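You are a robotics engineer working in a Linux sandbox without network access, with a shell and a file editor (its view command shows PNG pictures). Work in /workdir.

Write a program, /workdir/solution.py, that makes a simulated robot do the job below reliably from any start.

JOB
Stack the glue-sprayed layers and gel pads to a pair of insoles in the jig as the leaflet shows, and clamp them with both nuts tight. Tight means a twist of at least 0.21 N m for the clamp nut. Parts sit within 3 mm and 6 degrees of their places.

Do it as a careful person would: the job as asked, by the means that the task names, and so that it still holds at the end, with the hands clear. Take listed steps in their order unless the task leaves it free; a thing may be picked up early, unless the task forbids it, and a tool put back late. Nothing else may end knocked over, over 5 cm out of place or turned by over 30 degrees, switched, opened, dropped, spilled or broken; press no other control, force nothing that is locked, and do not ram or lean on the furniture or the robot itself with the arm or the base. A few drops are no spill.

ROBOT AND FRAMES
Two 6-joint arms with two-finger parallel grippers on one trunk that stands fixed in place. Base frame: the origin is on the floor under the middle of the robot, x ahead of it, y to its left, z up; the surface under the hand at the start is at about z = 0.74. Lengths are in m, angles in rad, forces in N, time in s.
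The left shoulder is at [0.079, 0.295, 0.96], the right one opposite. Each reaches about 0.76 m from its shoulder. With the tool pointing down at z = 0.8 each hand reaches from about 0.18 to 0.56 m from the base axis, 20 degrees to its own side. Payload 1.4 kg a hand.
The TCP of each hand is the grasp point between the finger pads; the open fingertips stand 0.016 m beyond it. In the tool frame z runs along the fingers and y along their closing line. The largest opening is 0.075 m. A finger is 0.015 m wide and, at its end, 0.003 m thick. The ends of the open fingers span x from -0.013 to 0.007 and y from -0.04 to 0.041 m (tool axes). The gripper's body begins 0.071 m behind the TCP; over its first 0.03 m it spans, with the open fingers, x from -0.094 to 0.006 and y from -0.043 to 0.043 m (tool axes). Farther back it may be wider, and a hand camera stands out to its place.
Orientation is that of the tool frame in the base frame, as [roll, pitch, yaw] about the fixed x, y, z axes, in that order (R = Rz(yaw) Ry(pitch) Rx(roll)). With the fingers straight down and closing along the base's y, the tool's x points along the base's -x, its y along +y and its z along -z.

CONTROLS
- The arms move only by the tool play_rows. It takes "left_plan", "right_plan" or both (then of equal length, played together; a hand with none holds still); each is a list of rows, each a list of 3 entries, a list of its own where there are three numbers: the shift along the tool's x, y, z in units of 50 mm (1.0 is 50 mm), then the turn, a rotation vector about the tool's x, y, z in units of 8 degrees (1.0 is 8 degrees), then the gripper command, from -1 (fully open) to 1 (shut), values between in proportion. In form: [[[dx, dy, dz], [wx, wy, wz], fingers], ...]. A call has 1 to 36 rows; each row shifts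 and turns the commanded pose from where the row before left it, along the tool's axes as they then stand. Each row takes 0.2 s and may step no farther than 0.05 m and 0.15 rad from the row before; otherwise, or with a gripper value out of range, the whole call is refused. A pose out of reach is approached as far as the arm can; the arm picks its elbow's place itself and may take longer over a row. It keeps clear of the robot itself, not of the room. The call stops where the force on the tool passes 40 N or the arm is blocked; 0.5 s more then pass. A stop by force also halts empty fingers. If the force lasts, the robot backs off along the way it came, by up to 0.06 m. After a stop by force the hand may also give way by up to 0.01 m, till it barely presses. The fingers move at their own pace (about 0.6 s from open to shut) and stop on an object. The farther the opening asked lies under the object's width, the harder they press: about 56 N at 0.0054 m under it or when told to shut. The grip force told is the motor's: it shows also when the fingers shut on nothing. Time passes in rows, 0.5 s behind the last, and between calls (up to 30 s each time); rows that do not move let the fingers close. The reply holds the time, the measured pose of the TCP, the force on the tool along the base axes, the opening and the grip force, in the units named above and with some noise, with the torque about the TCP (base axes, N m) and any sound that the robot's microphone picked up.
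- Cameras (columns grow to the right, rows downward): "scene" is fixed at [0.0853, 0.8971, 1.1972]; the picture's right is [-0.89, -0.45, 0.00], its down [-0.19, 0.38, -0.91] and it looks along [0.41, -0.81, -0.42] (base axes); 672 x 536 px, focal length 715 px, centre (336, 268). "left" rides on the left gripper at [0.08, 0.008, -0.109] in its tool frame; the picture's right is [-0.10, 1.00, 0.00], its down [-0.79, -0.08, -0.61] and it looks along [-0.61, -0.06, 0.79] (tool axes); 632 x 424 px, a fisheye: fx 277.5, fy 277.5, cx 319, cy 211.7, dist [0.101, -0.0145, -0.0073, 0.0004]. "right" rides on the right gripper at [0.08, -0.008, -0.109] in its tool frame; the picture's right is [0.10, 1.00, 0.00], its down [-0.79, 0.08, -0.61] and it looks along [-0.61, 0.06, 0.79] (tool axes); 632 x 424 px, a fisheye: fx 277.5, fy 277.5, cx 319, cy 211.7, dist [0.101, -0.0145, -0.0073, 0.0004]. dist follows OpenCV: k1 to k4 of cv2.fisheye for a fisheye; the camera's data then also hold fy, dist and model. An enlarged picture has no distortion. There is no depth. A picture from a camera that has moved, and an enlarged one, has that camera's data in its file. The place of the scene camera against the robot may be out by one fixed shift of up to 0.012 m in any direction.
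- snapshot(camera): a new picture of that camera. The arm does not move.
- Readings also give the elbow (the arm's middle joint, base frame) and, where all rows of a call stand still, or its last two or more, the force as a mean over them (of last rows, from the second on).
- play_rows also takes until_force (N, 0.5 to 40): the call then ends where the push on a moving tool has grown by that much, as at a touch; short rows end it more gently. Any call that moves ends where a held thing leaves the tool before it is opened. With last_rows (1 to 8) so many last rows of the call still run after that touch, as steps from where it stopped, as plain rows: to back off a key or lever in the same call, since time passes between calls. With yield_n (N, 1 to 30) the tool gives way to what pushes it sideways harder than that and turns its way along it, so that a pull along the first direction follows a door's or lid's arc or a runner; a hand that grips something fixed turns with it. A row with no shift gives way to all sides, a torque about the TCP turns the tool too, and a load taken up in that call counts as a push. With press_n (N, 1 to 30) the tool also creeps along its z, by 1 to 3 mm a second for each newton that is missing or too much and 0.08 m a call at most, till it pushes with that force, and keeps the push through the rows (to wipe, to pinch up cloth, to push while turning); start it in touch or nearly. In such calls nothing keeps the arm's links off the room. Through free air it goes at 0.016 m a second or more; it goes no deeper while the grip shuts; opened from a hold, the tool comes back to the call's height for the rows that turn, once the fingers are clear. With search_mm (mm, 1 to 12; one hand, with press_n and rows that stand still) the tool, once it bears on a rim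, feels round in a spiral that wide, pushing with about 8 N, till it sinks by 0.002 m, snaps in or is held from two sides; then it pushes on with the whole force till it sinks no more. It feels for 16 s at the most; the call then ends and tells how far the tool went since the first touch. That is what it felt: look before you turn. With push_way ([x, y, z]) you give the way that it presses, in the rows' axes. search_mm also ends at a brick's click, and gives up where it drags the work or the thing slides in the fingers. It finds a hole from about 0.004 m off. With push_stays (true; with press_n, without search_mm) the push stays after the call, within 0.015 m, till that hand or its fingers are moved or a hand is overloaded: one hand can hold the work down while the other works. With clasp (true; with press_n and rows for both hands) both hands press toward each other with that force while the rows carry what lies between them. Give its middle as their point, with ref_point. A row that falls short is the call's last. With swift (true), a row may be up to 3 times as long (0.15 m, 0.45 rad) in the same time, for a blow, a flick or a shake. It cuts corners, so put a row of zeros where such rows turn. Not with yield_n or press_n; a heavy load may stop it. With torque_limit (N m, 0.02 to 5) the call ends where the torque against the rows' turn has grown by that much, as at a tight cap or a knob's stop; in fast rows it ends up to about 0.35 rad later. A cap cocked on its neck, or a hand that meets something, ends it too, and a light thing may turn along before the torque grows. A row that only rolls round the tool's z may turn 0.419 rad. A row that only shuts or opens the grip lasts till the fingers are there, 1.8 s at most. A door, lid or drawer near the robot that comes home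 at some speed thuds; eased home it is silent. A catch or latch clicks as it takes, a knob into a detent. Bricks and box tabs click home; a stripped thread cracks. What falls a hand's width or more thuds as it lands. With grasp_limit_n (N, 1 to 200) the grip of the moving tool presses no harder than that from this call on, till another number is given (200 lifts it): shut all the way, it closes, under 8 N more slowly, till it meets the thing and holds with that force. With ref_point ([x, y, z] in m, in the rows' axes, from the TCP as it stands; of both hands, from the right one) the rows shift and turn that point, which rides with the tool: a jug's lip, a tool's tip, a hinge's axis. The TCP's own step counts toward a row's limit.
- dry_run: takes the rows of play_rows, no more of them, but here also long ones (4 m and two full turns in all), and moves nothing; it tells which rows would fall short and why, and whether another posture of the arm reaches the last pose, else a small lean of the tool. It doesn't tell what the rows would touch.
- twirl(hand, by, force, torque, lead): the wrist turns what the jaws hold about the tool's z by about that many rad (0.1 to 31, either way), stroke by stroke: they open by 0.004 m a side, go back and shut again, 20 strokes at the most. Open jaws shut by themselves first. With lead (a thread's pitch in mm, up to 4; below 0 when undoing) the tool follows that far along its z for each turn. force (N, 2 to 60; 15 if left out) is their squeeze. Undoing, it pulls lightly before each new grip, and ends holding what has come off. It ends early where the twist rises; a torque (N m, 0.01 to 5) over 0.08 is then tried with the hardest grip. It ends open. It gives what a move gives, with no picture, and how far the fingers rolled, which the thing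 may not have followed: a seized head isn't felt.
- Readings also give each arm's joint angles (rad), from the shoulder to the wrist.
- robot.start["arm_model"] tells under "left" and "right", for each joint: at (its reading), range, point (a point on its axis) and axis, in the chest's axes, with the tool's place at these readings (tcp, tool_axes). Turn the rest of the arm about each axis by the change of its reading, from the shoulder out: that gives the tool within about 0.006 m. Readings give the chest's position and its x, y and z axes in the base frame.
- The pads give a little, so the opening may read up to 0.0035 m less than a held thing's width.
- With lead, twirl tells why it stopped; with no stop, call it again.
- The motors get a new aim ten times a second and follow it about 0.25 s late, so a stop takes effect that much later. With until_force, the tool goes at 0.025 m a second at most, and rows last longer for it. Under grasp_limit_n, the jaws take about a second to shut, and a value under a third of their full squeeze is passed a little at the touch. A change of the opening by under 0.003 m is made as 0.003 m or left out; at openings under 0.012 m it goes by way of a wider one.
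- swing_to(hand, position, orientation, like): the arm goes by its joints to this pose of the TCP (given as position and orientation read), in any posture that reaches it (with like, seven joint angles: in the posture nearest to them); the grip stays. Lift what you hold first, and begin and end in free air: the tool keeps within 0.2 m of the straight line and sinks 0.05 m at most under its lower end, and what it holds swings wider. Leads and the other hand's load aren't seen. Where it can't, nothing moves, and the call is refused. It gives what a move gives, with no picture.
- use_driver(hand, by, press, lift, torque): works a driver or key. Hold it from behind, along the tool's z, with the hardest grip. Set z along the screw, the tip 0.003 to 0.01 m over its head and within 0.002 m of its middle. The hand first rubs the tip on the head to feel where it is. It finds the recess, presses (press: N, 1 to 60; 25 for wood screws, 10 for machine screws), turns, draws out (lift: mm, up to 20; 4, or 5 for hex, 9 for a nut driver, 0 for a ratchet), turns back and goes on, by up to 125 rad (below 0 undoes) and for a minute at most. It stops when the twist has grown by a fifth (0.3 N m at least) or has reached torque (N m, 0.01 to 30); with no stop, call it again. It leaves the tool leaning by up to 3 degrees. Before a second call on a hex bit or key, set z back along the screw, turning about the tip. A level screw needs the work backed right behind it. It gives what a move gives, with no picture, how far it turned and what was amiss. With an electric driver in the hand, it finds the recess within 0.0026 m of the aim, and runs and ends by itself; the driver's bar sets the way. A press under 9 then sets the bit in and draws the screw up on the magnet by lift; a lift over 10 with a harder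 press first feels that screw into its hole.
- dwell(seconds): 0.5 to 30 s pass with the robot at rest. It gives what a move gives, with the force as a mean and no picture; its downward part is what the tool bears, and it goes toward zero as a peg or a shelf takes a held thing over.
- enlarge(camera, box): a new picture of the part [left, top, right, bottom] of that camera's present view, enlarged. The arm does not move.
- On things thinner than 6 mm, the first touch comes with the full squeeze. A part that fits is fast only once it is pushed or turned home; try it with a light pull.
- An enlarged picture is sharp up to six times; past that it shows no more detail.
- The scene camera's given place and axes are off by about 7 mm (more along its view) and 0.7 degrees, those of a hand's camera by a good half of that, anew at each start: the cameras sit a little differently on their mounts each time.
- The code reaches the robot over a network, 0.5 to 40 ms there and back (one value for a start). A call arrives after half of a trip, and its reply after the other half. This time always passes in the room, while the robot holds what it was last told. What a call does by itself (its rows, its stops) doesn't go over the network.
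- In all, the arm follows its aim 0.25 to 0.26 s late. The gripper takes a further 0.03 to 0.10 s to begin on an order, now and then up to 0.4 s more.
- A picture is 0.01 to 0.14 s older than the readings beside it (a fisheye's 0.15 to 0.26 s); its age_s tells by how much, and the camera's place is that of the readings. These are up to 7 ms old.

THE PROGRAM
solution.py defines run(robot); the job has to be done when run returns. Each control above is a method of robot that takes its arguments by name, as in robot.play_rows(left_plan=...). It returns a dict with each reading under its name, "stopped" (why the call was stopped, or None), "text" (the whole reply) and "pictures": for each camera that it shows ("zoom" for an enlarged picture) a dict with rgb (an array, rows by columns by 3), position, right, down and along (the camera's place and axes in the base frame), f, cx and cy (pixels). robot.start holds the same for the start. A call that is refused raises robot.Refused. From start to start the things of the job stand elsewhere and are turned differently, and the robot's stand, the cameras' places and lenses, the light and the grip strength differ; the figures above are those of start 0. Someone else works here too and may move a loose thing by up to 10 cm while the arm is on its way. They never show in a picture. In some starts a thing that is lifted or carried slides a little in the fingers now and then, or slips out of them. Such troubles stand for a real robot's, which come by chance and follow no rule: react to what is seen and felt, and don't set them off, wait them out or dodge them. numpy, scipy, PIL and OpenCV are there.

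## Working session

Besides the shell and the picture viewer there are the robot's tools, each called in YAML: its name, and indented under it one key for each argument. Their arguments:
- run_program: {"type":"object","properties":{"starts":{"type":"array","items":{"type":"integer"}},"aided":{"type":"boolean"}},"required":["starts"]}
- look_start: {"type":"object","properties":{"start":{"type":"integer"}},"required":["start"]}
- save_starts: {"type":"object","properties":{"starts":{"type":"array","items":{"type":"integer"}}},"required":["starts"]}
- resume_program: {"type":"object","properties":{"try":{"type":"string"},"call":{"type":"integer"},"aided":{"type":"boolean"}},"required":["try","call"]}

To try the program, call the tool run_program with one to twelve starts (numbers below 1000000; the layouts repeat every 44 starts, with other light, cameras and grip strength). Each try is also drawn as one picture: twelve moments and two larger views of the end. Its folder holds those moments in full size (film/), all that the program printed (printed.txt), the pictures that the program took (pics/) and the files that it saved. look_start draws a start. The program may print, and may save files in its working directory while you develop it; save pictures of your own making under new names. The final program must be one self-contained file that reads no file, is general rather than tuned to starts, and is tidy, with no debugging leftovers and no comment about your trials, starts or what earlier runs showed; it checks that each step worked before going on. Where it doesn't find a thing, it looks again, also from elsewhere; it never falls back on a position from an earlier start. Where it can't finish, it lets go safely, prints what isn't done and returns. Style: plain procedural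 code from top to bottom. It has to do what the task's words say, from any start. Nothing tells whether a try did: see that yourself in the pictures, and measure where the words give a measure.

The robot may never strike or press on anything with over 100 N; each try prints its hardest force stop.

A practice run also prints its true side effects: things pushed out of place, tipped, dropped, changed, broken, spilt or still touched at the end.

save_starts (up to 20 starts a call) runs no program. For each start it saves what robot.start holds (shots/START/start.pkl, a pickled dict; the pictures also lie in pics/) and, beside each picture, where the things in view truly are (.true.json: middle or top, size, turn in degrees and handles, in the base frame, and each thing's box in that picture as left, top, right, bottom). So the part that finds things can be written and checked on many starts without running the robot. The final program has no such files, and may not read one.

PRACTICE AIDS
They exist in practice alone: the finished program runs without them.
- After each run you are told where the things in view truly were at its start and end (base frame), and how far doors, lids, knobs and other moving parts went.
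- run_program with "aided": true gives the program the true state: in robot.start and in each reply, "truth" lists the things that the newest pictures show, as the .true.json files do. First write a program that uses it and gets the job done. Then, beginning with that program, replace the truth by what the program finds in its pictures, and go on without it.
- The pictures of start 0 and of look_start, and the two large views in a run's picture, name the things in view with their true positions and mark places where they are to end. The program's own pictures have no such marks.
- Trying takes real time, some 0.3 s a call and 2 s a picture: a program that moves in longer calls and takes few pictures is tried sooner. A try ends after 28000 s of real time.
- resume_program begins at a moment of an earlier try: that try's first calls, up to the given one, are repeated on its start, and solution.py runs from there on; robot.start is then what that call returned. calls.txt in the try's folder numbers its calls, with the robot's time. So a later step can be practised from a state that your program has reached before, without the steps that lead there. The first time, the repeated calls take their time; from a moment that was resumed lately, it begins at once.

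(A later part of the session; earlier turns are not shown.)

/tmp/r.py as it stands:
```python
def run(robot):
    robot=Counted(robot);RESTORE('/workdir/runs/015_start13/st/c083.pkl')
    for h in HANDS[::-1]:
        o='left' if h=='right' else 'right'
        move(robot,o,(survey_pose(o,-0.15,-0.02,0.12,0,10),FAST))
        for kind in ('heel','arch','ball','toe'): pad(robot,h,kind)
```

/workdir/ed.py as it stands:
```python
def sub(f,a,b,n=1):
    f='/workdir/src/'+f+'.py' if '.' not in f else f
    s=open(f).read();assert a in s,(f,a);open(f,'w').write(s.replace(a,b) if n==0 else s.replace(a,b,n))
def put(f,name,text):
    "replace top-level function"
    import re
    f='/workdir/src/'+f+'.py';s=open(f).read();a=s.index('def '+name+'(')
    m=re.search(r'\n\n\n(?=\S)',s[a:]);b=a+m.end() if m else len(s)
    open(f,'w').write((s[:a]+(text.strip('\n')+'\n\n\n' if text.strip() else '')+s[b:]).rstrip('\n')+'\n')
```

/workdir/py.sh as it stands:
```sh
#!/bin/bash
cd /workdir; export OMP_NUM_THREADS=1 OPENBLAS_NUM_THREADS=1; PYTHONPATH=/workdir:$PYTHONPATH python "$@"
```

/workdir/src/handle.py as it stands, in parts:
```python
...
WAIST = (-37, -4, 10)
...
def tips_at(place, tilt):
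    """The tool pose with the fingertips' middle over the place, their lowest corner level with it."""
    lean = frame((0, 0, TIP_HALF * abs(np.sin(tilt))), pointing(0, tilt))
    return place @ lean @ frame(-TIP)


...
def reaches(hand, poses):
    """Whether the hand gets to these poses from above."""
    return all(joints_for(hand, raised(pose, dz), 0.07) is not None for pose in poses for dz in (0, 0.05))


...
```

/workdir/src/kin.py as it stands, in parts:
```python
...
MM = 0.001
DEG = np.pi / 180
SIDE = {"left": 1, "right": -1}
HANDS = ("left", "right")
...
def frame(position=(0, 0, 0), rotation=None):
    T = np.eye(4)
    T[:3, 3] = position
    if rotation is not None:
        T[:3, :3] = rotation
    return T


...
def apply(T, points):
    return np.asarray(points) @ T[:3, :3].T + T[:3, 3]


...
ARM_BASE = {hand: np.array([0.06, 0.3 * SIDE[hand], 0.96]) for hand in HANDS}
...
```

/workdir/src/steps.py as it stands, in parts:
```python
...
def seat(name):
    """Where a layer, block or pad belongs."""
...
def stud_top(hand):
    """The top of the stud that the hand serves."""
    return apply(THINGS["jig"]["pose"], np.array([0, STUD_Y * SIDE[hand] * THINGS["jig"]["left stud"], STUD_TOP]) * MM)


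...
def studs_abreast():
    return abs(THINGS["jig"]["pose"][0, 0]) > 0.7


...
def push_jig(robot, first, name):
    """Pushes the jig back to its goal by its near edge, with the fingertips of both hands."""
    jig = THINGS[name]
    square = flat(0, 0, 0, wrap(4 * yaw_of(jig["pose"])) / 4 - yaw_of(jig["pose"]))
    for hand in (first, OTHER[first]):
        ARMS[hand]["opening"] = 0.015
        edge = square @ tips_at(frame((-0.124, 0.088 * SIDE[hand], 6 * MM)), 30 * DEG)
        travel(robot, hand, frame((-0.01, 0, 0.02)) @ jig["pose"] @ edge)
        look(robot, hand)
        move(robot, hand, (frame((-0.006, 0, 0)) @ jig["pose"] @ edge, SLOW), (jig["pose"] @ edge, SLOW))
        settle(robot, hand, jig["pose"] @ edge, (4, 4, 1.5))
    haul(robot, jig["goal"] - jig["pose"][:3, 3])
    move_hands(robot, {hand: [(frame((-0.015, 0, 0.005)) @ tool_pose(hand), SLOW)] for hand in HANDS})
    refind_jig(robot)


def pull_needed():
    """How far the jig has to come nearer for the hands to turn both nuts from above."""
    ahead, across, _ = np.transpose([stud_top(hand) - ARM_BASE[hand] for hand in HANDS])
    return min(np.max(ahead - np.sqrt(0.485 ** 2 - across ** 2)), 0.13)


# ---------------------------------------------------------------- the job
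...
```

```bash
cd /workdir; cat > /tmp/e.py <<'E'
from ed import *
put('steps','pull_needed','''def pull_needed():
    """How far the jig has to come nearer for the hands to get at their studs and nests from above."""
    waists = {hand: apply(seat(hand + " board"), (WAIST[0] * MM, 0, 0)) - [0.015, 0, 0] for hand in HANDS}
    ahead, across, _ = np.transpose([spot - ARM_BASE[hand] for hand in HANDS for spot in (stud_top(hand), waists[hand])])
    return min(np.max(ahead - np.sqrt(np.maximum(0.485 ** 2 - across ** 2, 0))), 0.13 if studs_abreast() else 0.16)
''')
sub('steps','''        edge = square @ tips_at(frame((-0.124, 0.088 * SIDE[hand], 6 * MM)), 30 * DEG)
''','''        for tilt in np.arange(30, -1, -5) * DEG:
            edge = square @ tips_at(frame((-0.124, 0.088 * SIDE[hand], 6 * MM)), tilt)
            if reaches(hand, [frame((-0.015, 0, 0.02)) @ jig["pose"] @ edge]):
                break
''')
E
PYTHONPATH=. python /tmp/e.py; ./py.sh mock.py "[180,-94,90]" "[(0.465,-0.09),(0.515,0.06),(0.576,0.01),(0.575,-0.09),(0.62,-0.04)]" v
```

```text
0.465 -0.09 180 ok [   0. -141.   49.] [  0. -74. 116.] bba2 jji10 jji0 lbo0 lbo32/-6 rbo0 rbo0 lfo0 lfo32/-6 rfo0 rfo0 lar6 rar0 lhe14 rhe0 lto0 rto0 lba0 rba0 lco0 lco34/-6 rco0 rco0 lbl34 rbl0 bba2
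0.515 0.06 180 ok [   0. -118.   72.] [  0. -57. 133.] bba0 jji4 jji14 lbo0 lbo0 rbo4 rbo32 lfo0 lfo2 rfo0 rfo32 lar0 rar8 lhe0 rhe16 lto0 rto0 lba0 rba0 lco4 lco2 rco0 rco34 lbl2 rbl34 bba6
0.576 0.01 180 ok [   0. -121.   69.] [  0. -67. 123.] bba10 jji20 jji22 lbo14 lbo28 rbo16 rbo32 lfo12 lfo28 rfo12 rfo32 lar4 rar8 lhe14 rhe18 lto0 rto0 lba0 rba0 lco14 lco28 rco14 rco32 lbl28 rbl34 bba10
0.575 -0.09 180 FAIL ["the left hand can't reach the left board and its place", "the left board isn't in place"] None None bba26 jji30 jji16 lbo20 lbo0 lbo0 lbo0 lbo0 lbo0 lbo0 lbo0 lbo0 lbo0
0.62 -0.04 180 FAIL ["the left hand can't reach the left board and its place", "the left board isn't in place"] None None bba26 jji34 jji28 lbo28 lbo0 lbo0 lbo0 lbo0 lbo0 lbo0 lbo0 lbo0 lbo0
0.465 -0.09 -94 ok [   0. -159.   31.] [  0. -68. 122.] bba2 jji0 jji0 lbo10 rbo0 rbo0 lfo10 rfo0 rfo0 lar0 rar0 lhe0 rhe0 lto18 rto0 lba10 rba0 lco10 rco0 rco0 lbl12/-18 rbl0 bba2
0.515 0.06 -94 ok [   8. -126.   64.] [  0. -35. 155.] bba0 jji0 jji0 lbo0 rbo4 rbo8 lfo0 rfo0 rfo8 lar0 rar0 lhe0 rhe0 lto0 rto0 lba0 rba0 lco4 rco0 rco8 lbl0 rbl10 bba2
0.576 0.01 -94 ok [ 40. -98.  32.] [  0. -44. 146.] bba10 jji8 jji6 lbo14 rbo16 rbo4 lfo12 rfo12 rfo4 lar0 rar0 lhe0 rhe0 lto10 rto0 lba4 rba0 lco14 rco14 rco4 lbl6 rbl6 bba10
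0.575 -0.09 -94 ok [   4. -152.   38.] [ 16. -61. 109.] bba26 jji18 jji0 lbo24 rbo12 rbo0 lfo24 rfo14 rfo0 lar16 rar0 lhe2 rhe2 lto32 rto0 lba26 rba0 lco24 rco20 rco0 lbl26/-18 rbl0 bba26
0.62 -0.04 -94 ok [   0. -143.   47.] [ 44. -33.  87.] bba26 jji22 jji12 lbo28 rbo24 rbo2 lfo28 rfo22 rfo2 lar20 rar0 lhe8 rhe8 lto34 rto4 lba30 rba0 lco28 rco26 rco2 lbl28/-12 rbl4 bba26
0.465 -0.09 90 ok [   0. -158.   32.] [  0. -67. 123.] bba2 jji0 jji0 lbo0 lbo12 rbo0 lfo0 lfo12 rfo0 lar0 rar0 lhe2 rhe0 lto0 rto0 lba0 rba0 lco0 lco12 rco0 lbl12 rbl0 bba2
0.515 0.06 90 ok [   8. -125.   65.] [  0. -36. 154.] bba0 jji0 jji2 lbo0 lbo0 rbo10 lfo0 lfo0 rfo10 lar0 rar0 lhe0 rhe0 lto0 rto16 lba0 rba8 lco4 lco0 rco10 lbl0 rbl10/12 bba4
0.576 0.01 90 ok [ 32. -92.  28.] [  0. -44. 146.] bba10 jji6 jji8 lbo14 lbo0 rbo16 lfo12 lfo0 rfo12 lar0 rar0 lhe0 rhe0 lto0 rto14 lba0 rba8 lco14 lco0 rco14 lbl0 rbl10 bba10
0.575 -0.09 90 ok [   4. -152.   38.] [ 20. -55. 105.] bba26 jji16 jji0 lbo20 lbo18 rbo12 lfo14 lfo18 rfo14 lar0 rar0 lhe10 rhe2 lto0 rto0 lba0 rba0 lco12 lco20 rco20 lbl20 rbl0 bba26
0.62 -0.04 90 ok [   0. -144.   46.] [ 44. -33.  87.] bba26 jji20 jji14 lbo28 lbo16 rbo24 lfo22 lfo16 rfo22 lar0 rar2 lhe8 rhe8 lto2 rto18 lba0 rba12 lco22 lco16 rco26 lbl18 rbl14 bba26
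```

```bash
cd /workdir && ls && wc -l src/* && cat build.py && cat exp/r.py && cat devlog.py
```

```text
ba.py
build.py
dev.py
devlog.py
ed.py
exp
k0.py
lg.sh
mock.py
mont.py
pics
py.sh
rng.sh
runs
shots
solution.py
src
start0
sv.py
   265 src/arm.py
    42 src/cam.py
   207 src/edges.py
   190 src/find.py
   141 src/handle.py
   131 src/kin.py
   109 src/look.py
    51 src/move.py
     1 src/order.txt
   134 src/shapes.py
   720 src/steps.py
   190 src/survey.py
  2181 total
import sys
src=''.join(open(f'/workdir/src/{f}.py').read() for f in open('/workdir/src/order.txt').read().split())
open('/workdir/solution.py','w').write(src+'\n\n'+open('/workdir/devlog.py').read()+''.join(open(f).read() for f in sys.argv[1:]))
compile(open('/workdir/solution.py').read(),'solution.py','exec')
_run=run
def run(robot):
    _run(Counted(robot));CHECK('end')
import pickle,os,sys
np.set_printoptions(precision=2,suppress=True,linewidth=190)
_T0=time.time()
def _fmt(a):
    if isinstance(a,list): return "("+" ".join(_fmt(x) for x in a)+")"
    if isinstance(a,np.ndarray) and a.ndim==1: return '['+' '.join('%.1f'%x if abs(x)<100 else '%.0f'%x for x in a)+']'
    if isinstance(a,dict): return ' '.join(f"{k.replace('left ','L').replace('right ','R')}:{_fmt(v)}" for k,v in a.items() if not (isinstance(v,tuple) and len(v)==2 and np.isscalar(v[0]) and v[0]==0))
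    if isinstance(a,tuple): return '/'.join(_fmt(x) for x in a)
    if isinstance(a,(float,np.floating)): return '%.2f'%a
    return str(a)
def LOG(*a): print(*[_fmt(x) for x in a],flush=True)
_N={'calls':0,'clock':0}
def overlay(v,names=None,scale=1):
    m=cv2.resize((255*(v['rgb']/255)**0.75).astype('u1'),None,fx=scale,fy=scale,interpolation=cv2.INTER_CUBIC)
    fr=cv2.resize(v['free'],None,fx=scale,fy=scale,interpolation=cv2.INTER_NEAREST);m[fr==0,2]=np.clip(m[fr==0,2].astype(int)+30,0,255)
    for n,rows in visible_edges(v,THINGS,names or list(THINGS)).items():
        for p in project(v,apply(THINGS[n]['pose'],rows[:,:3])):
            x,y=np.round((p+0.5)*scale-0.5).astype(int);k=1+(scale>1 or v['dist'] is None)
            m[y:y+k,x:x+k]=(0,255,0)
    return m
def _state():
    return ARMS,{n:{k:x for k,x in t.items() if k!='shape'} for n,t in THINGS.items()}
def SHOW(v):
    os.makedirs('st',exist_ok=True)
    pickle.dump((_state(),{k:x for k,x in v.items() if k not in('smooth','distances')}),open('st/v%03d.pkl'%_N['calls'],'wb'))
def CHECK(tag=''):
    os.makedirs('st',exist_ok=True)
    pickle.dump((_state(),None),open('st/c%03d.pkl'%_N['calls'],'wb'));LOG('=== checkpoint',tag,'clock',_N['clock'],'real %.0f cpu %.0f'%(time.time()-_T0,time.process_time()))
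def _shape(n):
    if n=='jig': return jig_shape()
    if n=='bar': return bar_shape()
    if 'nut' in n: return nut_shape()
    s,k=n.split();return tray_shape(SIDE[s]) if k=='tray' else part_shape(k,SIDE[s])
def RESTORE(f):
    (a,t),v=pickle.load(open(f,'rb'));ARMS.clear();ARMS.update(a);THINGS.clear()
    for n in t: THINGS[n]={**t[n],'shape':_shape(n)}
    for x in THINGS.values():
        if np.ndim(x.get('taken from'))==1: x['taken from']=frame(x['taken from'])
    _N['calls']=int(os.path.basename(f)[1:-4])
    if v: fr=v['free'];prepare(v);v['free']=fr
    return v
def LOG(*a): print('[%d]'%_N['calls'],*[_fmt(x) for x in a],flush=True,file=open('log.txt','a') if '/runs/' in os.getcwd() else sys.stdout)
class Counted:
    def __init__(s,r): s._r=r;s.start=r.start;s.Refused=r.Refused;s.spent={}
    def __getattr__(s,n):
        def f(**k):
            t=time.time();r=getattr(s._r,n)(**k);_N['calls']+=1;_N['clock']=r.get('clock',_N['clock'])
            a=s.spent.setdefault(n,[0,0]);a[0]+=1;a[1]+=time.time()-t
            odd=[l for l in r['text'].split('\n') if not l.startswith(('clock','left_','right_','chest','left joints','right joints')) and 'so far' not in l]
            if odd and n not in('snapshot','enlarge'): LOG('SAID',odd)
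            if r.get('truth'): _N['truth']=r['truth']
            return r
        return f

def TRUTH(n):
    t=_N.get('truth')
    if not t: return
    if isinstance(t,dict): t=[x for v in t.values() for x in (v['things'] if isinstance(v,dict) else v)] if 'things' not in t else t['things']
    c=[x for x in t if kind_of(n) in x['name']]
    if c:
        x=min(c,key=lambda x:np.linalg.norm(np.array(x['centre'])-middle_of(n)));LOG('   truth',n,str(x['centre']),x.get('tilt'))
def RESUME(robot,f):
    robot=Counted(robot);RESTORE('/workdir/runs/'+f);return robot
```

```bash
cd /workdir && cat src/steps.py | head -420
```

```text
# ---------------------------------------------------------------- the lay-up

LEVEL = {"board": 14, "foam": 17, "cover": 22, "block": 25, "bar": 39, "nut": 47}


def seat(name):
    """Where a layer, block or pad belongs."""
    side, kind = name.split()
    if kind in CUT_OUTS:
        x, y = CUT_OUTS[kind]
        return THINGS[side + " foam"]["pose"] @ flat(x * MM, y * SIDE[side] * MM, 0)
    return THINGS["jig"]["pose"] @ flat(NEST[0] * MM, NEST[1] * SIDE[side] * MM, LEVEL[kind] * MM)


def over_nest(name, ahead, height, pitch):
    """A layer's pose with its heel that far ahead of its seat and that high over the table (mm), toe raised."""
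    return pitched(seat(name) @ frame((ahead * MM, 0, (height - LEVEL[kind_of(name)]) * MM)), -0.09, pitch * DEG)


def waist_grasp(hand, name, goal):
    """A grasp across the waist of a layer or block, from heel or toe, that can bring it to the goal."""
    side, kind = name.split()
    x, y, yaw = np.multiply(WAIST, (MM, SIDE[side] * MM, SIDE[side] * DEG))
    places = [flat(x, y, 4 * MM if kind == "block" else -1.5 * MM, yaw + back) for back in (0, np.pi)]
    return choose_grasp(hand, name, places, [frame((0.008, 0, 0)) @ pitched(goal, x, tip * DEG) for tip in (-4, 4)])


def turn_across(robot, hand, name):
    """Lays a sole across the arm's line, from where the wrist can turn it either way; a layer rests on the block."""
    side, kind = name.split()
    block = side + " block"
    if kind == "block":
        rest = THINGS[side + " tray"]["pose"] @ tray_place(kind, SIDE[side])
    else:
        locate(robot, hand, block)
        travel(robot, hand, in_reach(hand, tool_at(middle_of(block) + [0, 0, 0.1])))
        confirm(robot, hand, block)
        rest = THINGS[block]["pose"] @ flat(0, 0, THICK["block"] * MM, np.pi)
    waist = rest @ frame((WAIST[0] * MM, 0, 0))
    angle = wrap(2 * (radial(hand, waist[:3, 3]) - yaw_of(rest) - WAIST[2] * SIDE[side] * DEG) + np.pi) / 2
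    goal = waist @ flat(0, 0, 0, np.clip(angle, -0.35, 0.35)) @ frame((-WAIST[0] * MM, -WAIST[1] * SIDE[side] * MM, 0))
    pick(robot, hand, name, *waist_grasp(hand, name, goal))
    put_down(robot, hand, goal)


def lower_sole(robot, hand, name, height):
    """Lowers the held sole between the pins, heel first, and rocks it where it catches on one."""
    low = over_nest(name, -2, height, 0)
    heel, tool = low @ frame((-0.09, 0, 0)), holding_at(hand, low)
    move(robot, hand, (holding_at(hand, over_nest(name, 3, 30.5, 4)), SLOW),
         (holding_at(hand, over_nest(name, -3, 30.5, 4)), SLOW / 2), (tool, SLOW / 2))
    for size in (0, 1, 1.7):
        if size:
            bear(robot, hand, [(heel @ flat(0, 0, 0, share * 1.2 * DEG) @ inverse(heel) @ tool, 0.4 * share * low[:3, 1])
                               for share in size * np.sin(np.arange(1, 13) * np.pi / 6)])
        check_load(robot, hand)
        ends = apply(THINGS[name]["pose"], [(0.09, 0, 0), (-0.09, 0, 0)])[:, 2] - TABLE
        LOG('DOWN', name, offset(name, seat(name)), ends * 1000)
        if ends.max() < (PIN_TOP - 3) * MM:
            return
    raise Mishap(f"the {name} has caught on a pin")


def lay_sole(robot, hand, name):
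    """Lays a layer or a press block in the middle of its nest."""
    if not ARMS[hand]["holds"]:
        locate(robot, hand, name)
        try:
            grasp = waist_grasp(hand, name, seat(name))
        except Mishap:
            turn_across(robot, hand, name)
            grasp = waist_grasp(hand, name, seat(name))
        pick(robot, hand, name, *grasp)
    travel(robot, hand, holding_at(hand, over_nest(name, 3, 44, 4)))
    check_load(robot, hand)
    for k in range(5):
        off = offset(name, over_nest(name, 3, 39, 4))
        heel, ball = off[1] + off[5] * DEG * np.array([-90, 40])
        LOG('hover', k, off, heel, ball)
        if abs(heel) < 1.5 and abs(ball) < 0.8 and abs(off[0]) < 3:
            break
        nudge(robot, hand, holding_at(hand, over_nest(name, 3, 39, 4)))
    lower_sole(robot, hand, name, LEVEL[kind_of(name)] + (1.5 if kind_of(name) == "block" else 2.5))
    for _ in range(3):
        off = offset(name, seat(name))[:2]
        LOG('centre', off)
        if np.hypot(*off) < 1.1:
            break
        nudge(robot, hand, frame(-seat(name)[:3, :2] @ off * 0.8 * MM) @ tool_pose(hand))
    let_go(robot, hand, "jig")
    THINGS[name]["pose"] = seat(name)
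    rise(robot, hand)
    view = look(robot, hand, {name: lying(2 * MM, 0.02)})
    off = offset(name, seat(name))
    LOG('PLACED', name, off, view["seen"][name])
    if not shows(view, name, 0.6) or np.hypot(*off[:2]) > 3 or abs(off[5]) > 4:
        lose(name)
        raise Mishap(f"the {name} doesn't lie flat in its nest")


def facing(hand, pose, symmetry):
    """The pose of a thing that looks the same that many times round, turned to point away from the arm."""
    return pose @ flat(0, 0, 0, 2 * np.pi / symmetry * np.round(
        (radial(hand, pose[:3, 3]) / 2 - yaw_of(pose)) * symmetry / (2 * np.pi)))


def over_cut_out(hand, name, ahead, height, pitch):
    """A pad's pose with its near edge that far ahead of its place and above it (mm), far edge raised."""
    place = facing(hand, seat(name), 2) @ frame((ahead * MM, 0, height * MM))
    return pitched(place, -PAD_SIZE[kind_of(name)][0] / 2 * MM, pitch * DEG)


def touching(hand, point):
    """The least tilted tool pose with the fingertips on the point."""
    for tilt in np.arange(0, 48, 2) * DEG:
        pose = tips_at(flat(*point, radial(hand, point) / 2), tilt)
        if reaches(hand, [frame((0.012, 0, 0)) @ pose]):
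            return pose
    raise Mishap(f"the {hand} hand doesn't reach {np.round(point, 3)}")


def is_empty(view, name):
    """Whether the view shows the foot of the wall in a pad's cut-out."""
    foam = THINGS[name]["on"]
    rows = visible_edges(view, {foam: THINGS[foam]}, [foam])[foam]
    within = apply(inverse(seat(name)) @ THINGS[foam]["pose"], rows[:, :3])
    rows = rows[(rows[:, 2] == 0) & (depth_inside(THINGS[name]["shape"]["slabs"][0], 0.85 * within[:, :2]) > 0)]
    LOG('empty', len(rows), len(rows) and np.mean(np.abs(measure(view, THINGS[foam]["pose"], rows, 5)[2]) < 1.5))
    return len(rows) > 5 and np.mean(np.abs(measure(view, THINGS[foam]["pose"], rows, 5)[2]) < 1.5) > 0.8


def is_flush(robot, hand, name):
    """Whether a pad lies flush in its cut-out; if not, finds how it leans on the rim or lies on the foam, or loses it."""
    pad, (length, width) = THINGS[name], PAD_SIZE[kind_of(name)]
    spin = 1 if length > width else 1e-6
    pad.pop("sought at", None)
    pad.update(on=name.split()[0] + " foam", pose=seat(name))
    view = look(robot, hand, {pad["on"]: lying(1 * MM, 0.01)}, zoom=middle_of(name))
    home, pad["pose"] = seat(name), raised(seat(name), 5 * MM)
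    guesses = [search([view], THINGS, [name], pad["pose"], [0.018, 0.018, 0, 0, 0, 0.4 * spin])[0] @ pad["pose"]]
    for angle in np.arange(12) * np.pi / 6:
        way = np.array([np.cos(angle), np.sin(angle), 0])
        span = width + (length - width) * abs(way[0])
        for out, lean in [(0.5, 0)] + [(out, 5 / (span - out)) for out in (1, 3, 6)]:
            guesses.append(home @ frame((out * way + [0, 0, lean * span / 2]) * MM, turn(np.cross(way, (0, 0, lean)))))
    share = best_fit(view, name, guesses, np.array([1.5 * MM, 1.5 * MM, 0.5 * MM, 0.05, 0.05, 0.04 * spin]), (10, 6, 4, 3))
    rim = inverse(raised(home, 5 * MM))
    outline, eye = apply(rim @ pad["pose"], visible_edges(view, THINGS, [name])[name][:, :3]), apply(rim, view["pose"][:3, 3])
    x, y, _ = (outline + (eye - outline) * outline[:, 2:] / (outline[:, 2:] - eye[2])).T / MM
    astray = np.abs(np.hypot(np.maximum(np.abs(x) - (length - width) / 2, 0), y) - width / 2) > 2
    LOG('PAD', name, share, astray.mean(), offset(name, home))
    if share < 0.68 or (astray.mean() < 0.05 and is_empty(view, name)):
        lose(name)
    elif astray.mean() < 0.05:
        pad["pose"] = home
        return True
    return False


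def push_in(robot, hand, name):
    """Pushes the raised edge of a leaning pad off the rim of its cut-out, and presses the pad home."""
    goal, (length, width) = apply(seat(name), (0, 0, 5 * MM)), PAD_SIZE[kind_of(name)]
    way = unit((goal - middle_of(name) + 0.02 * THINGS[name]["pose"][:3, 2]) * [1, 1, 0])
    end = goal - seat(name)[:3, 0] * (way @ seat(name)[:3, 0]) ** 3 * (length - width) / 2 * MM
    rim = touching(hand, end - way * width / 2 * MM)

    def tips(inward, height):
        return frame((inward * way + [0, 0, height]) * MM) @ rim

    ARMS[hand]["opening"] = 0
    move(robot, hand, (tips(-14, 14), EASY), (tips(-14, 2.5), SLOW))
    settle(robot, hand, tips(-14, 1.5), (2, 2, 1.2))
    bear(robot, hand, [(tips(inward, 1.2), 0.2 * way) for inward in (-11, -8, -5, -2)])
    LOG('pushed', miss(hand, tips(0, 0)), way)
    move(robot, hand, (tips(-9, 3), SLOW), (tips(-4, 12), SLOW), (tips(5, 10), SLOW))
    bear(robot, hand, [(tips(5, height), [0, 0, -force]) for height, force in ((6, 0), (3, 0), (0, 1), (0, 2.5), (0, 2.5))])
    LOG('pressed', miss(hand, tips(5, 0)))
    move(robot, hand, (tips(5, 25), EASY))
    set_fingers(robot, hand, 0.04)


def dip_pad(robot, hand, name):
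    """Dips the held pad's near edge into its cut-out and draws it against the wall; returns whether it has caught."""
    pitch = 20
    place = over_cut_out(hand, name, 0, 0, 0)

    def go(steps):
        bear(robot, hand, [(holding_at(hand, over_cut_out(hand, name, ahead, height, pitch)), place[:3, :3] @ [-back, 0, -down])
                           for ahead, height, back, down in steps])
        edge = [-PAD_SIZE[kind_of(name)][0] / 2 * MM, 0, 0]
        LOG('pad', (apply(inverse(place) @ THINGS[name]["pose"], edge) - edge) / MM)
        return (apply(inverse(place) @ THINGS[name]["pose"], edge) - edge) / MM

    move(robot, hand, (holding_at(hand, over_cut_out(hand, name, 4.5, 11, pitch)), EASY))
    check_load(robot, hand, {name.split()[0] + " foam": lying(1 * MM, 0.01)})
    settle(robot, hand, holding_at(hand, over_cut_out(hand, name, 4.5, 8, pitch)), (1.5, 1.2, 4))
    ahead, aside, height = go([(4.5, 5, 0, 0), (4.5, 3, 0, 0), (4.5, 1.5, 0, 0.2)])
    if height > 3:
        ahead, aside, height = go([(4.5, 1, 0, 0.6)] * 2)
    if ahead < 1.5 or abs(aside) > 2.5:
        return False
    for pull in (0.5, 0.9):
        ahead, aside, height = go([(2, min(height, 1.5) - 0.3, pull / 2, 0.2), (0, min(height, 1.5) - 0.5, pull, 0.2)])
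        if ahead < 2.2:
            break
    return ahead > -1.5


def seat_pad(robot, hand, name):
    """Pushes a pad that leans in its cut-out home; returns whether it lies flush."""
    for pushes in range(4):
        if is_flush(robot, hand, name):
            return True
        if pushes == 3 or lean_of(name) < 4 * DEG:
            return False
        push_in(robot, hand, name)


def lay_pad(robot, hand, name):
    """Sets a pad into its cut-out, near edge first, and sees to it that it lies flush."""
    pad = THINGS[name]
    if not ARMS[hand]["holds"]:
        if np.linalg.norm(pad.get("sought at", middle_of(name)) - seat(name)[:3, 3]) < 0.04:
            ARMS[hand]["opening"] = 0.04
            travel(robot, hand, touching(hand, apply(seat(name), (0, 0, 0.03))))
            if seat_pad(robot, hand, name):
                return
        locate(robot, hand, name)
        pad["pose"] = facing(hand, pad["pose"], 2)
        goals = [over_cut_out(hand, name, 10, 0, pitch) for pitch in (14, 20)]
        pick(robot, hand, name, *choose_grasp(hand, name, [flat(2.5 * MM, 0, 1.2 * MM)], goals))
    travel(robot, hand, holding_at(hand, over_cut_out(hand, name, 4.5, 25, 20)))
    for _ in range(3):
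        if dip_pad(robot, hand, name):
            break
    let_go(robot, hand)
    move(robot, hand, (raised(tool_pose(hand), 0.025), EASY))
    if not seat_pad(robot, hand, name):
        raise Mishap(f"the {name} doesn't lie flush in its cut-out")


# ---------------------------------------------------------------- the clamp

# The twist (N m) at which a nut counts as tight; the wrist's friction makes up 0.1 to 0.15 of the reading.
FULL_TWIST = 0.55
NUT_ROOM = 0.054


def stud_top(hand):
    """The top of the stud that the hand serves."""
    return apply(THINGS["jig"]["pose"], np.array([0, STUD_Y * SIDE[hand] * THINGS["jig"]["left stud"], STUD_TOP]) * MM)


def share_out_studs():
    """Gives each hand a stud, so that the longer of the two reaches is as short as can be."""
    longest = {}
    for THINGS["jig"]["left stud"] in (1, -1):
        longest[THINGS["jig"]["left stud"]] = max(np.linalg.norm(stud_top(hand) - ARM_BASE[hand]) for hand in HANDS)
    THINGS["jig"]["left stud"] = min(longest, key=longest.get)


def studs_abreast():
    return abs(THINGS["jig"]["pose"][0, 0]) > 0.7


def watching(hand):
    """A tool pose from which the hand's camera sees one end of the bar, as it comes over the studs, from the side."""
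    if studs_abreast():
        return tool_at(stud_top(hand) + [-0.03, 0.07 * SIDE[hand], 0.04], SIDE[hand] * 45 * DEG)
    return tool_at(THINGS["jig"]["pose"][:3, 3] + [-0.09, 0.125 * SIDE[hand], 0.1], -SIDE[hand] * 10 * DEG)


def watch_bar(robot, hand, view):
    """Measures the held bar with the other hand's camera too: its own looks along it and can't tell its ends."""
    arm, bar = ARMS[hand], THINGS["bar"]
    views = [look(robot, OTHER[hand]), view]
    shift_thing("bar", search(views[:1], THINGS, ["bar"], bar["pose"], [0.012, 0.002, 0.002, 0, 0.02, 0])[0])
    views[1]["free"][views[1]["size"][1] // 2:] = 0
    seen = fit(views, THINGS, ["bar"], {"bar": loose(2 * MM, 0.02)}, STEADY / 100)[0]
    LOG('WATCH', seen, difference(inverse(tool_pose(hand)) @ bar["pose"], arm["grip"]) / loose(MM, DEG))
    SHOW(views[0])
    arm["grip"] = inverse(tool_pose(hand)) @ bar["pose"]
    square_up(hand)


def wiggle_down(robot, hand, goal):
    """Wiggles the held bar or nut, where it catches on a stud's top or shoulder, down to the goal."""
    name = ARMS[hand]["holds"]
    pattern = [(1, 0, 0), (-1, 0, 0), (0, 1, 0), (0, -1, 0), (0.5, 0, 1), (-0.5, 0, -1), (0, 0, 0)]
    ways = np.vstack([np.linspace(a, b, 4)[1:] for a, b in zip([(0, 0, 0)] + pattern, pattern)])
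    for size in (1, 1.5, 2, 1.5):
        height = offset(name, goal)[2]
        if height < 2 or (size == 2 and height > 20):
            break
        bear(robot, hand, [(holding_at(hand, goal @ flat(x * MM, y * MM, max(height - 0.35 * k, 0) * MM, yaw * 0.01)),
                            goal[:3, :3] @ [0.5 * x, 0.5 * y, -0.7]) for k, (x, y, yaw) in enumerate(size * ways)])
        LOG('wiggle', offset(name, goal))
    off = offset(name, goal)
    if np.hypot(*off[:2]) > 3.5 or off[2] > 3.5:
        raise Mishap(f"the {name} hasn't gone down over the stud")


def slip_on(robot, hand, top, turned, bore, lean, depth):
    """Puts the held thing's bore over a stud: leaning, it catches the stud's rim, and is righted while it bears on it."""
    name = ARMS[hand]["holds"]

    def pose(ahead, height, pitch):
        return holding_at(hand, pitched(top @ frame((ahead * MM, 0, height * MM)), -bore / 2 * MM, pitch * DEG) @ turned)

    travel(robot, hand, pose(-3.5, 12, lean))
    for height in (12, 3):
        if height < 12:
            move(robot, hand, (pose(-3.5, height, lean), SLOW))
        view = check_load(robot, hand)
        if name == "bar":
            watch_bar(robot, hand, view)
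    settle(robot, hand, pose(-3.5, 2, lean), (1.3, 1.2, 2.5))
    for steps in ([(-3.5, 0, lean, 0, 0), (-3.5, -1.5, lean, 0, 0.5), (-3.5, -1.6, lean, 0, 0.8)],
                  [(0, -1.5, lean, 1.4, 1.4)] * 2,
                  [(0, -2, pitch, 0.8, 1.4) for pitch in np.linspace(lean, 0, 7)[1:]],
                  [(0, height, 0, 0, 1) for height in np.linspace(-3, -min(depth, 14), 5)]):
        bear(robot, hand, [(pose(*stop), top[:3, :3] @ [ahead, 0, -down]) for *stop, ahead, down in steps])
        LOG('slip', offset(name, top))
    wiggle_down(robot, hand, raised(top @ turned, -depth * MM))


def take_bar(robot, hand, goals):
    """Takes the bar by its middle; returns the one of the goals (either way round) that the grasp leads to."""
    bar = THINGS["bar"]
    locate(robot, hand, "bar")
    if bar["pose"][:3, 0] @ (bar["pose"][:3, 3] - ARM_BASE[hand]) < 0:
        bar["pose"] = bar["pose"] @ flat(0, 0, 0, np.pi)
    pick(robot, hand, "bar", *choose_grasp(hand, "bar", [flat(0, 0, 1.5 * MM)], goals))


def lay_bar(robot, hand, name):
    """Puts the bar over both studs and down on the blocks."""
    top = facing(hand, raised(THINGS["jig"]["pose"], STUD_TOP * MM), 2)
    turned = flat(0, 0, 0, np.sign(radial(hand, top[:3, 3]) - yaw_of(top)) * np.pi / 2)
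    goal = raised(top @ turned, (LEVEL["bar"] - STUD_TOP) * MM)
    if ARMS[hand]["holds"] != name:
        take_bar(robot, hand, [frame((0.008, 0, 0)) @ goal])
    if np.any(np.abs(offset(name, goal)) > (6, 4, 13, 10, 8, 2)):
        travel(robot, OTHER[hand], in_reach(OTHER[hand], watching(OTHER[hand])))
        slip_on(robot, hand, top, turned, BAR_HOLE, 18, STUD_TOP - LEVEL["bar"])
    else:
        wiggle_down(robot, hand, goal)
    let_go(robot, hand, "jig")
    THINGS[name]["pose"] = raised(goal, offset(name, goal)[2] * MM)
    rise(robot, hand)
    view = look(robot, hand, {name: np.array([0.5 * MM, 0.5 * MM, 3 * MM, 0.04, 0.01, 0.01])})
    ends = (apply(THINGS[name]["pose"], [(0.09, 0, 0), (-0.09, 0, 0)])[:, 2] - goal[2, 3]) / MM
    LOG('PLACED', name, offset(name, goal), ends, view["seen"][name])
    if not shows(view, name, 0.6):
        lose(name)
    if not shows(view, name, 0.6) or ends.mean() > 3 or ends.max() > 4.5:
        raise Mishap("the bar doesn't lie on the blocks")


def round_nut(name, heading, tilt, depth=4.5):
    """The tool pose that has a nut's head between the fingers, their tips that far (mm) past its middle."""
    return tool_at(middle_of(name), heading, tilt) @ frame((0, 0, depth * MM) - TIP)


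def stroke_range(hand):
    """A tilt, and the headings between which the hand can turn a nut on its stud at that tilt."""
    top = stud_top(hand)
    ranges = []
    for tilt in np.arange(0, 46, 4) * DEG:
        ends = []
        for way in (-1, 1):
            headings = radial(hand, top) + way * np.arange(0, 100, 5) * DEG
            free = [reaches(hand, [tool_at(top + [0.004, 0, 0.003], heading, tilt)]) for heading in headings]
            ends.append(headings[max(np.argmin(free + [False]) - 1, 0)])
        if ends[1] - ends[0] > 15 * DEG:
            ranges.append((ends[1] - ends[0] - 2 * tilt, tilt, *ends))
    if not ranges:
        raise Unfinished(f"the {hand} hand can't turn a nut on its stud")
    return max(ranges)[1:]


def circle(robot, hand, name, heading, tilt, pace, press=0, **options):
    """Takes the tool round the axis of a nut on its stud to the heading, by pace (rad) a row."""
    start = radial(hand, middle_of(name))
    start += wrap(heading_of(tool_pose(hand)) - start)
    shares = np.cumsum([0.3, 0.7] + [1] * int(max(abs(heading - start) / pace - 1, 0)) + [0.7, 0.3])
    headings = start + (heading - start) * shares / shares[-1]
    path = [link_angles(hand)] + [reached_by(hand, round_nut(name, each, tilt)) for each in headings]
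    commands = lead(hand, path, [give(hand, q, [0, 0, -press]) for q in path], swift=pace > 0.14)
    return play(robot, {hand: commands}, swift=pace > 0.14, **options)


def nut_height(robot, hand, name):
    """Looks at a nut on its stud; returns its height (mm) over the table."""
    nut = THINGS[name]
    nut.update(on="jig", pose=flat(*stud_top(hand)[:2], nut["pose"][2, 3]))
    free = {name: np.array([0.15 * MM, 0.15 * MM, 2 * MM, 1e-6, 1e-6, 0.2]), "bar": loose(0.5 * MM, 0.01)}
    view = look(robot, hand, free)
    refit(view, name, nut["pose"], [0.001, 0.001, 0.01, 0, 0, 0.27], free[name])
    LOG('NUT', view["seen"][name], (nut["pose"][:3, 3] - [*stud_top(hand)[:2], TABLE]) * 1000, THINGS["jig"]["pose"][:2, 3] * 1000, yaw_of(THINGS["jig"]["pose"]) / DEG, lean_of("bar") / DEG, (THINGS["bar"]["pose"][2, 3] - TABLE) * 1000)
    if not shows(view, name, 0.5):
        lose(name)
        raise Mishap(f"the {name} isn't on its stud")
    return (nut["pose"][2, 3] - TABLE) / MM


def grip_nut(robot, hand, name, heading, tilt, squeeze):
    settle(robot, hand, round_nut(name, heading, tilt), (3, 3.5, 2.5))
    set_fingers(robot, hand, 0, grasp_limit_n=squeeze)
    if not feels(hand, name):
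        raise Mishap(f"the fingers missed the {name} on its stud")


def stroke(robot, hand, name, heading, tilt, careful):
    """Turns the gripped nut on to the heading and lets go; returns whether it ran freely."""
    options = {"pace": 0.13, "torque_limit": 0.3} if careful else {"pace": 0.26}
    try:
        reply = circle(robot, hand, name, heading, tilt, press=1, **options)
```

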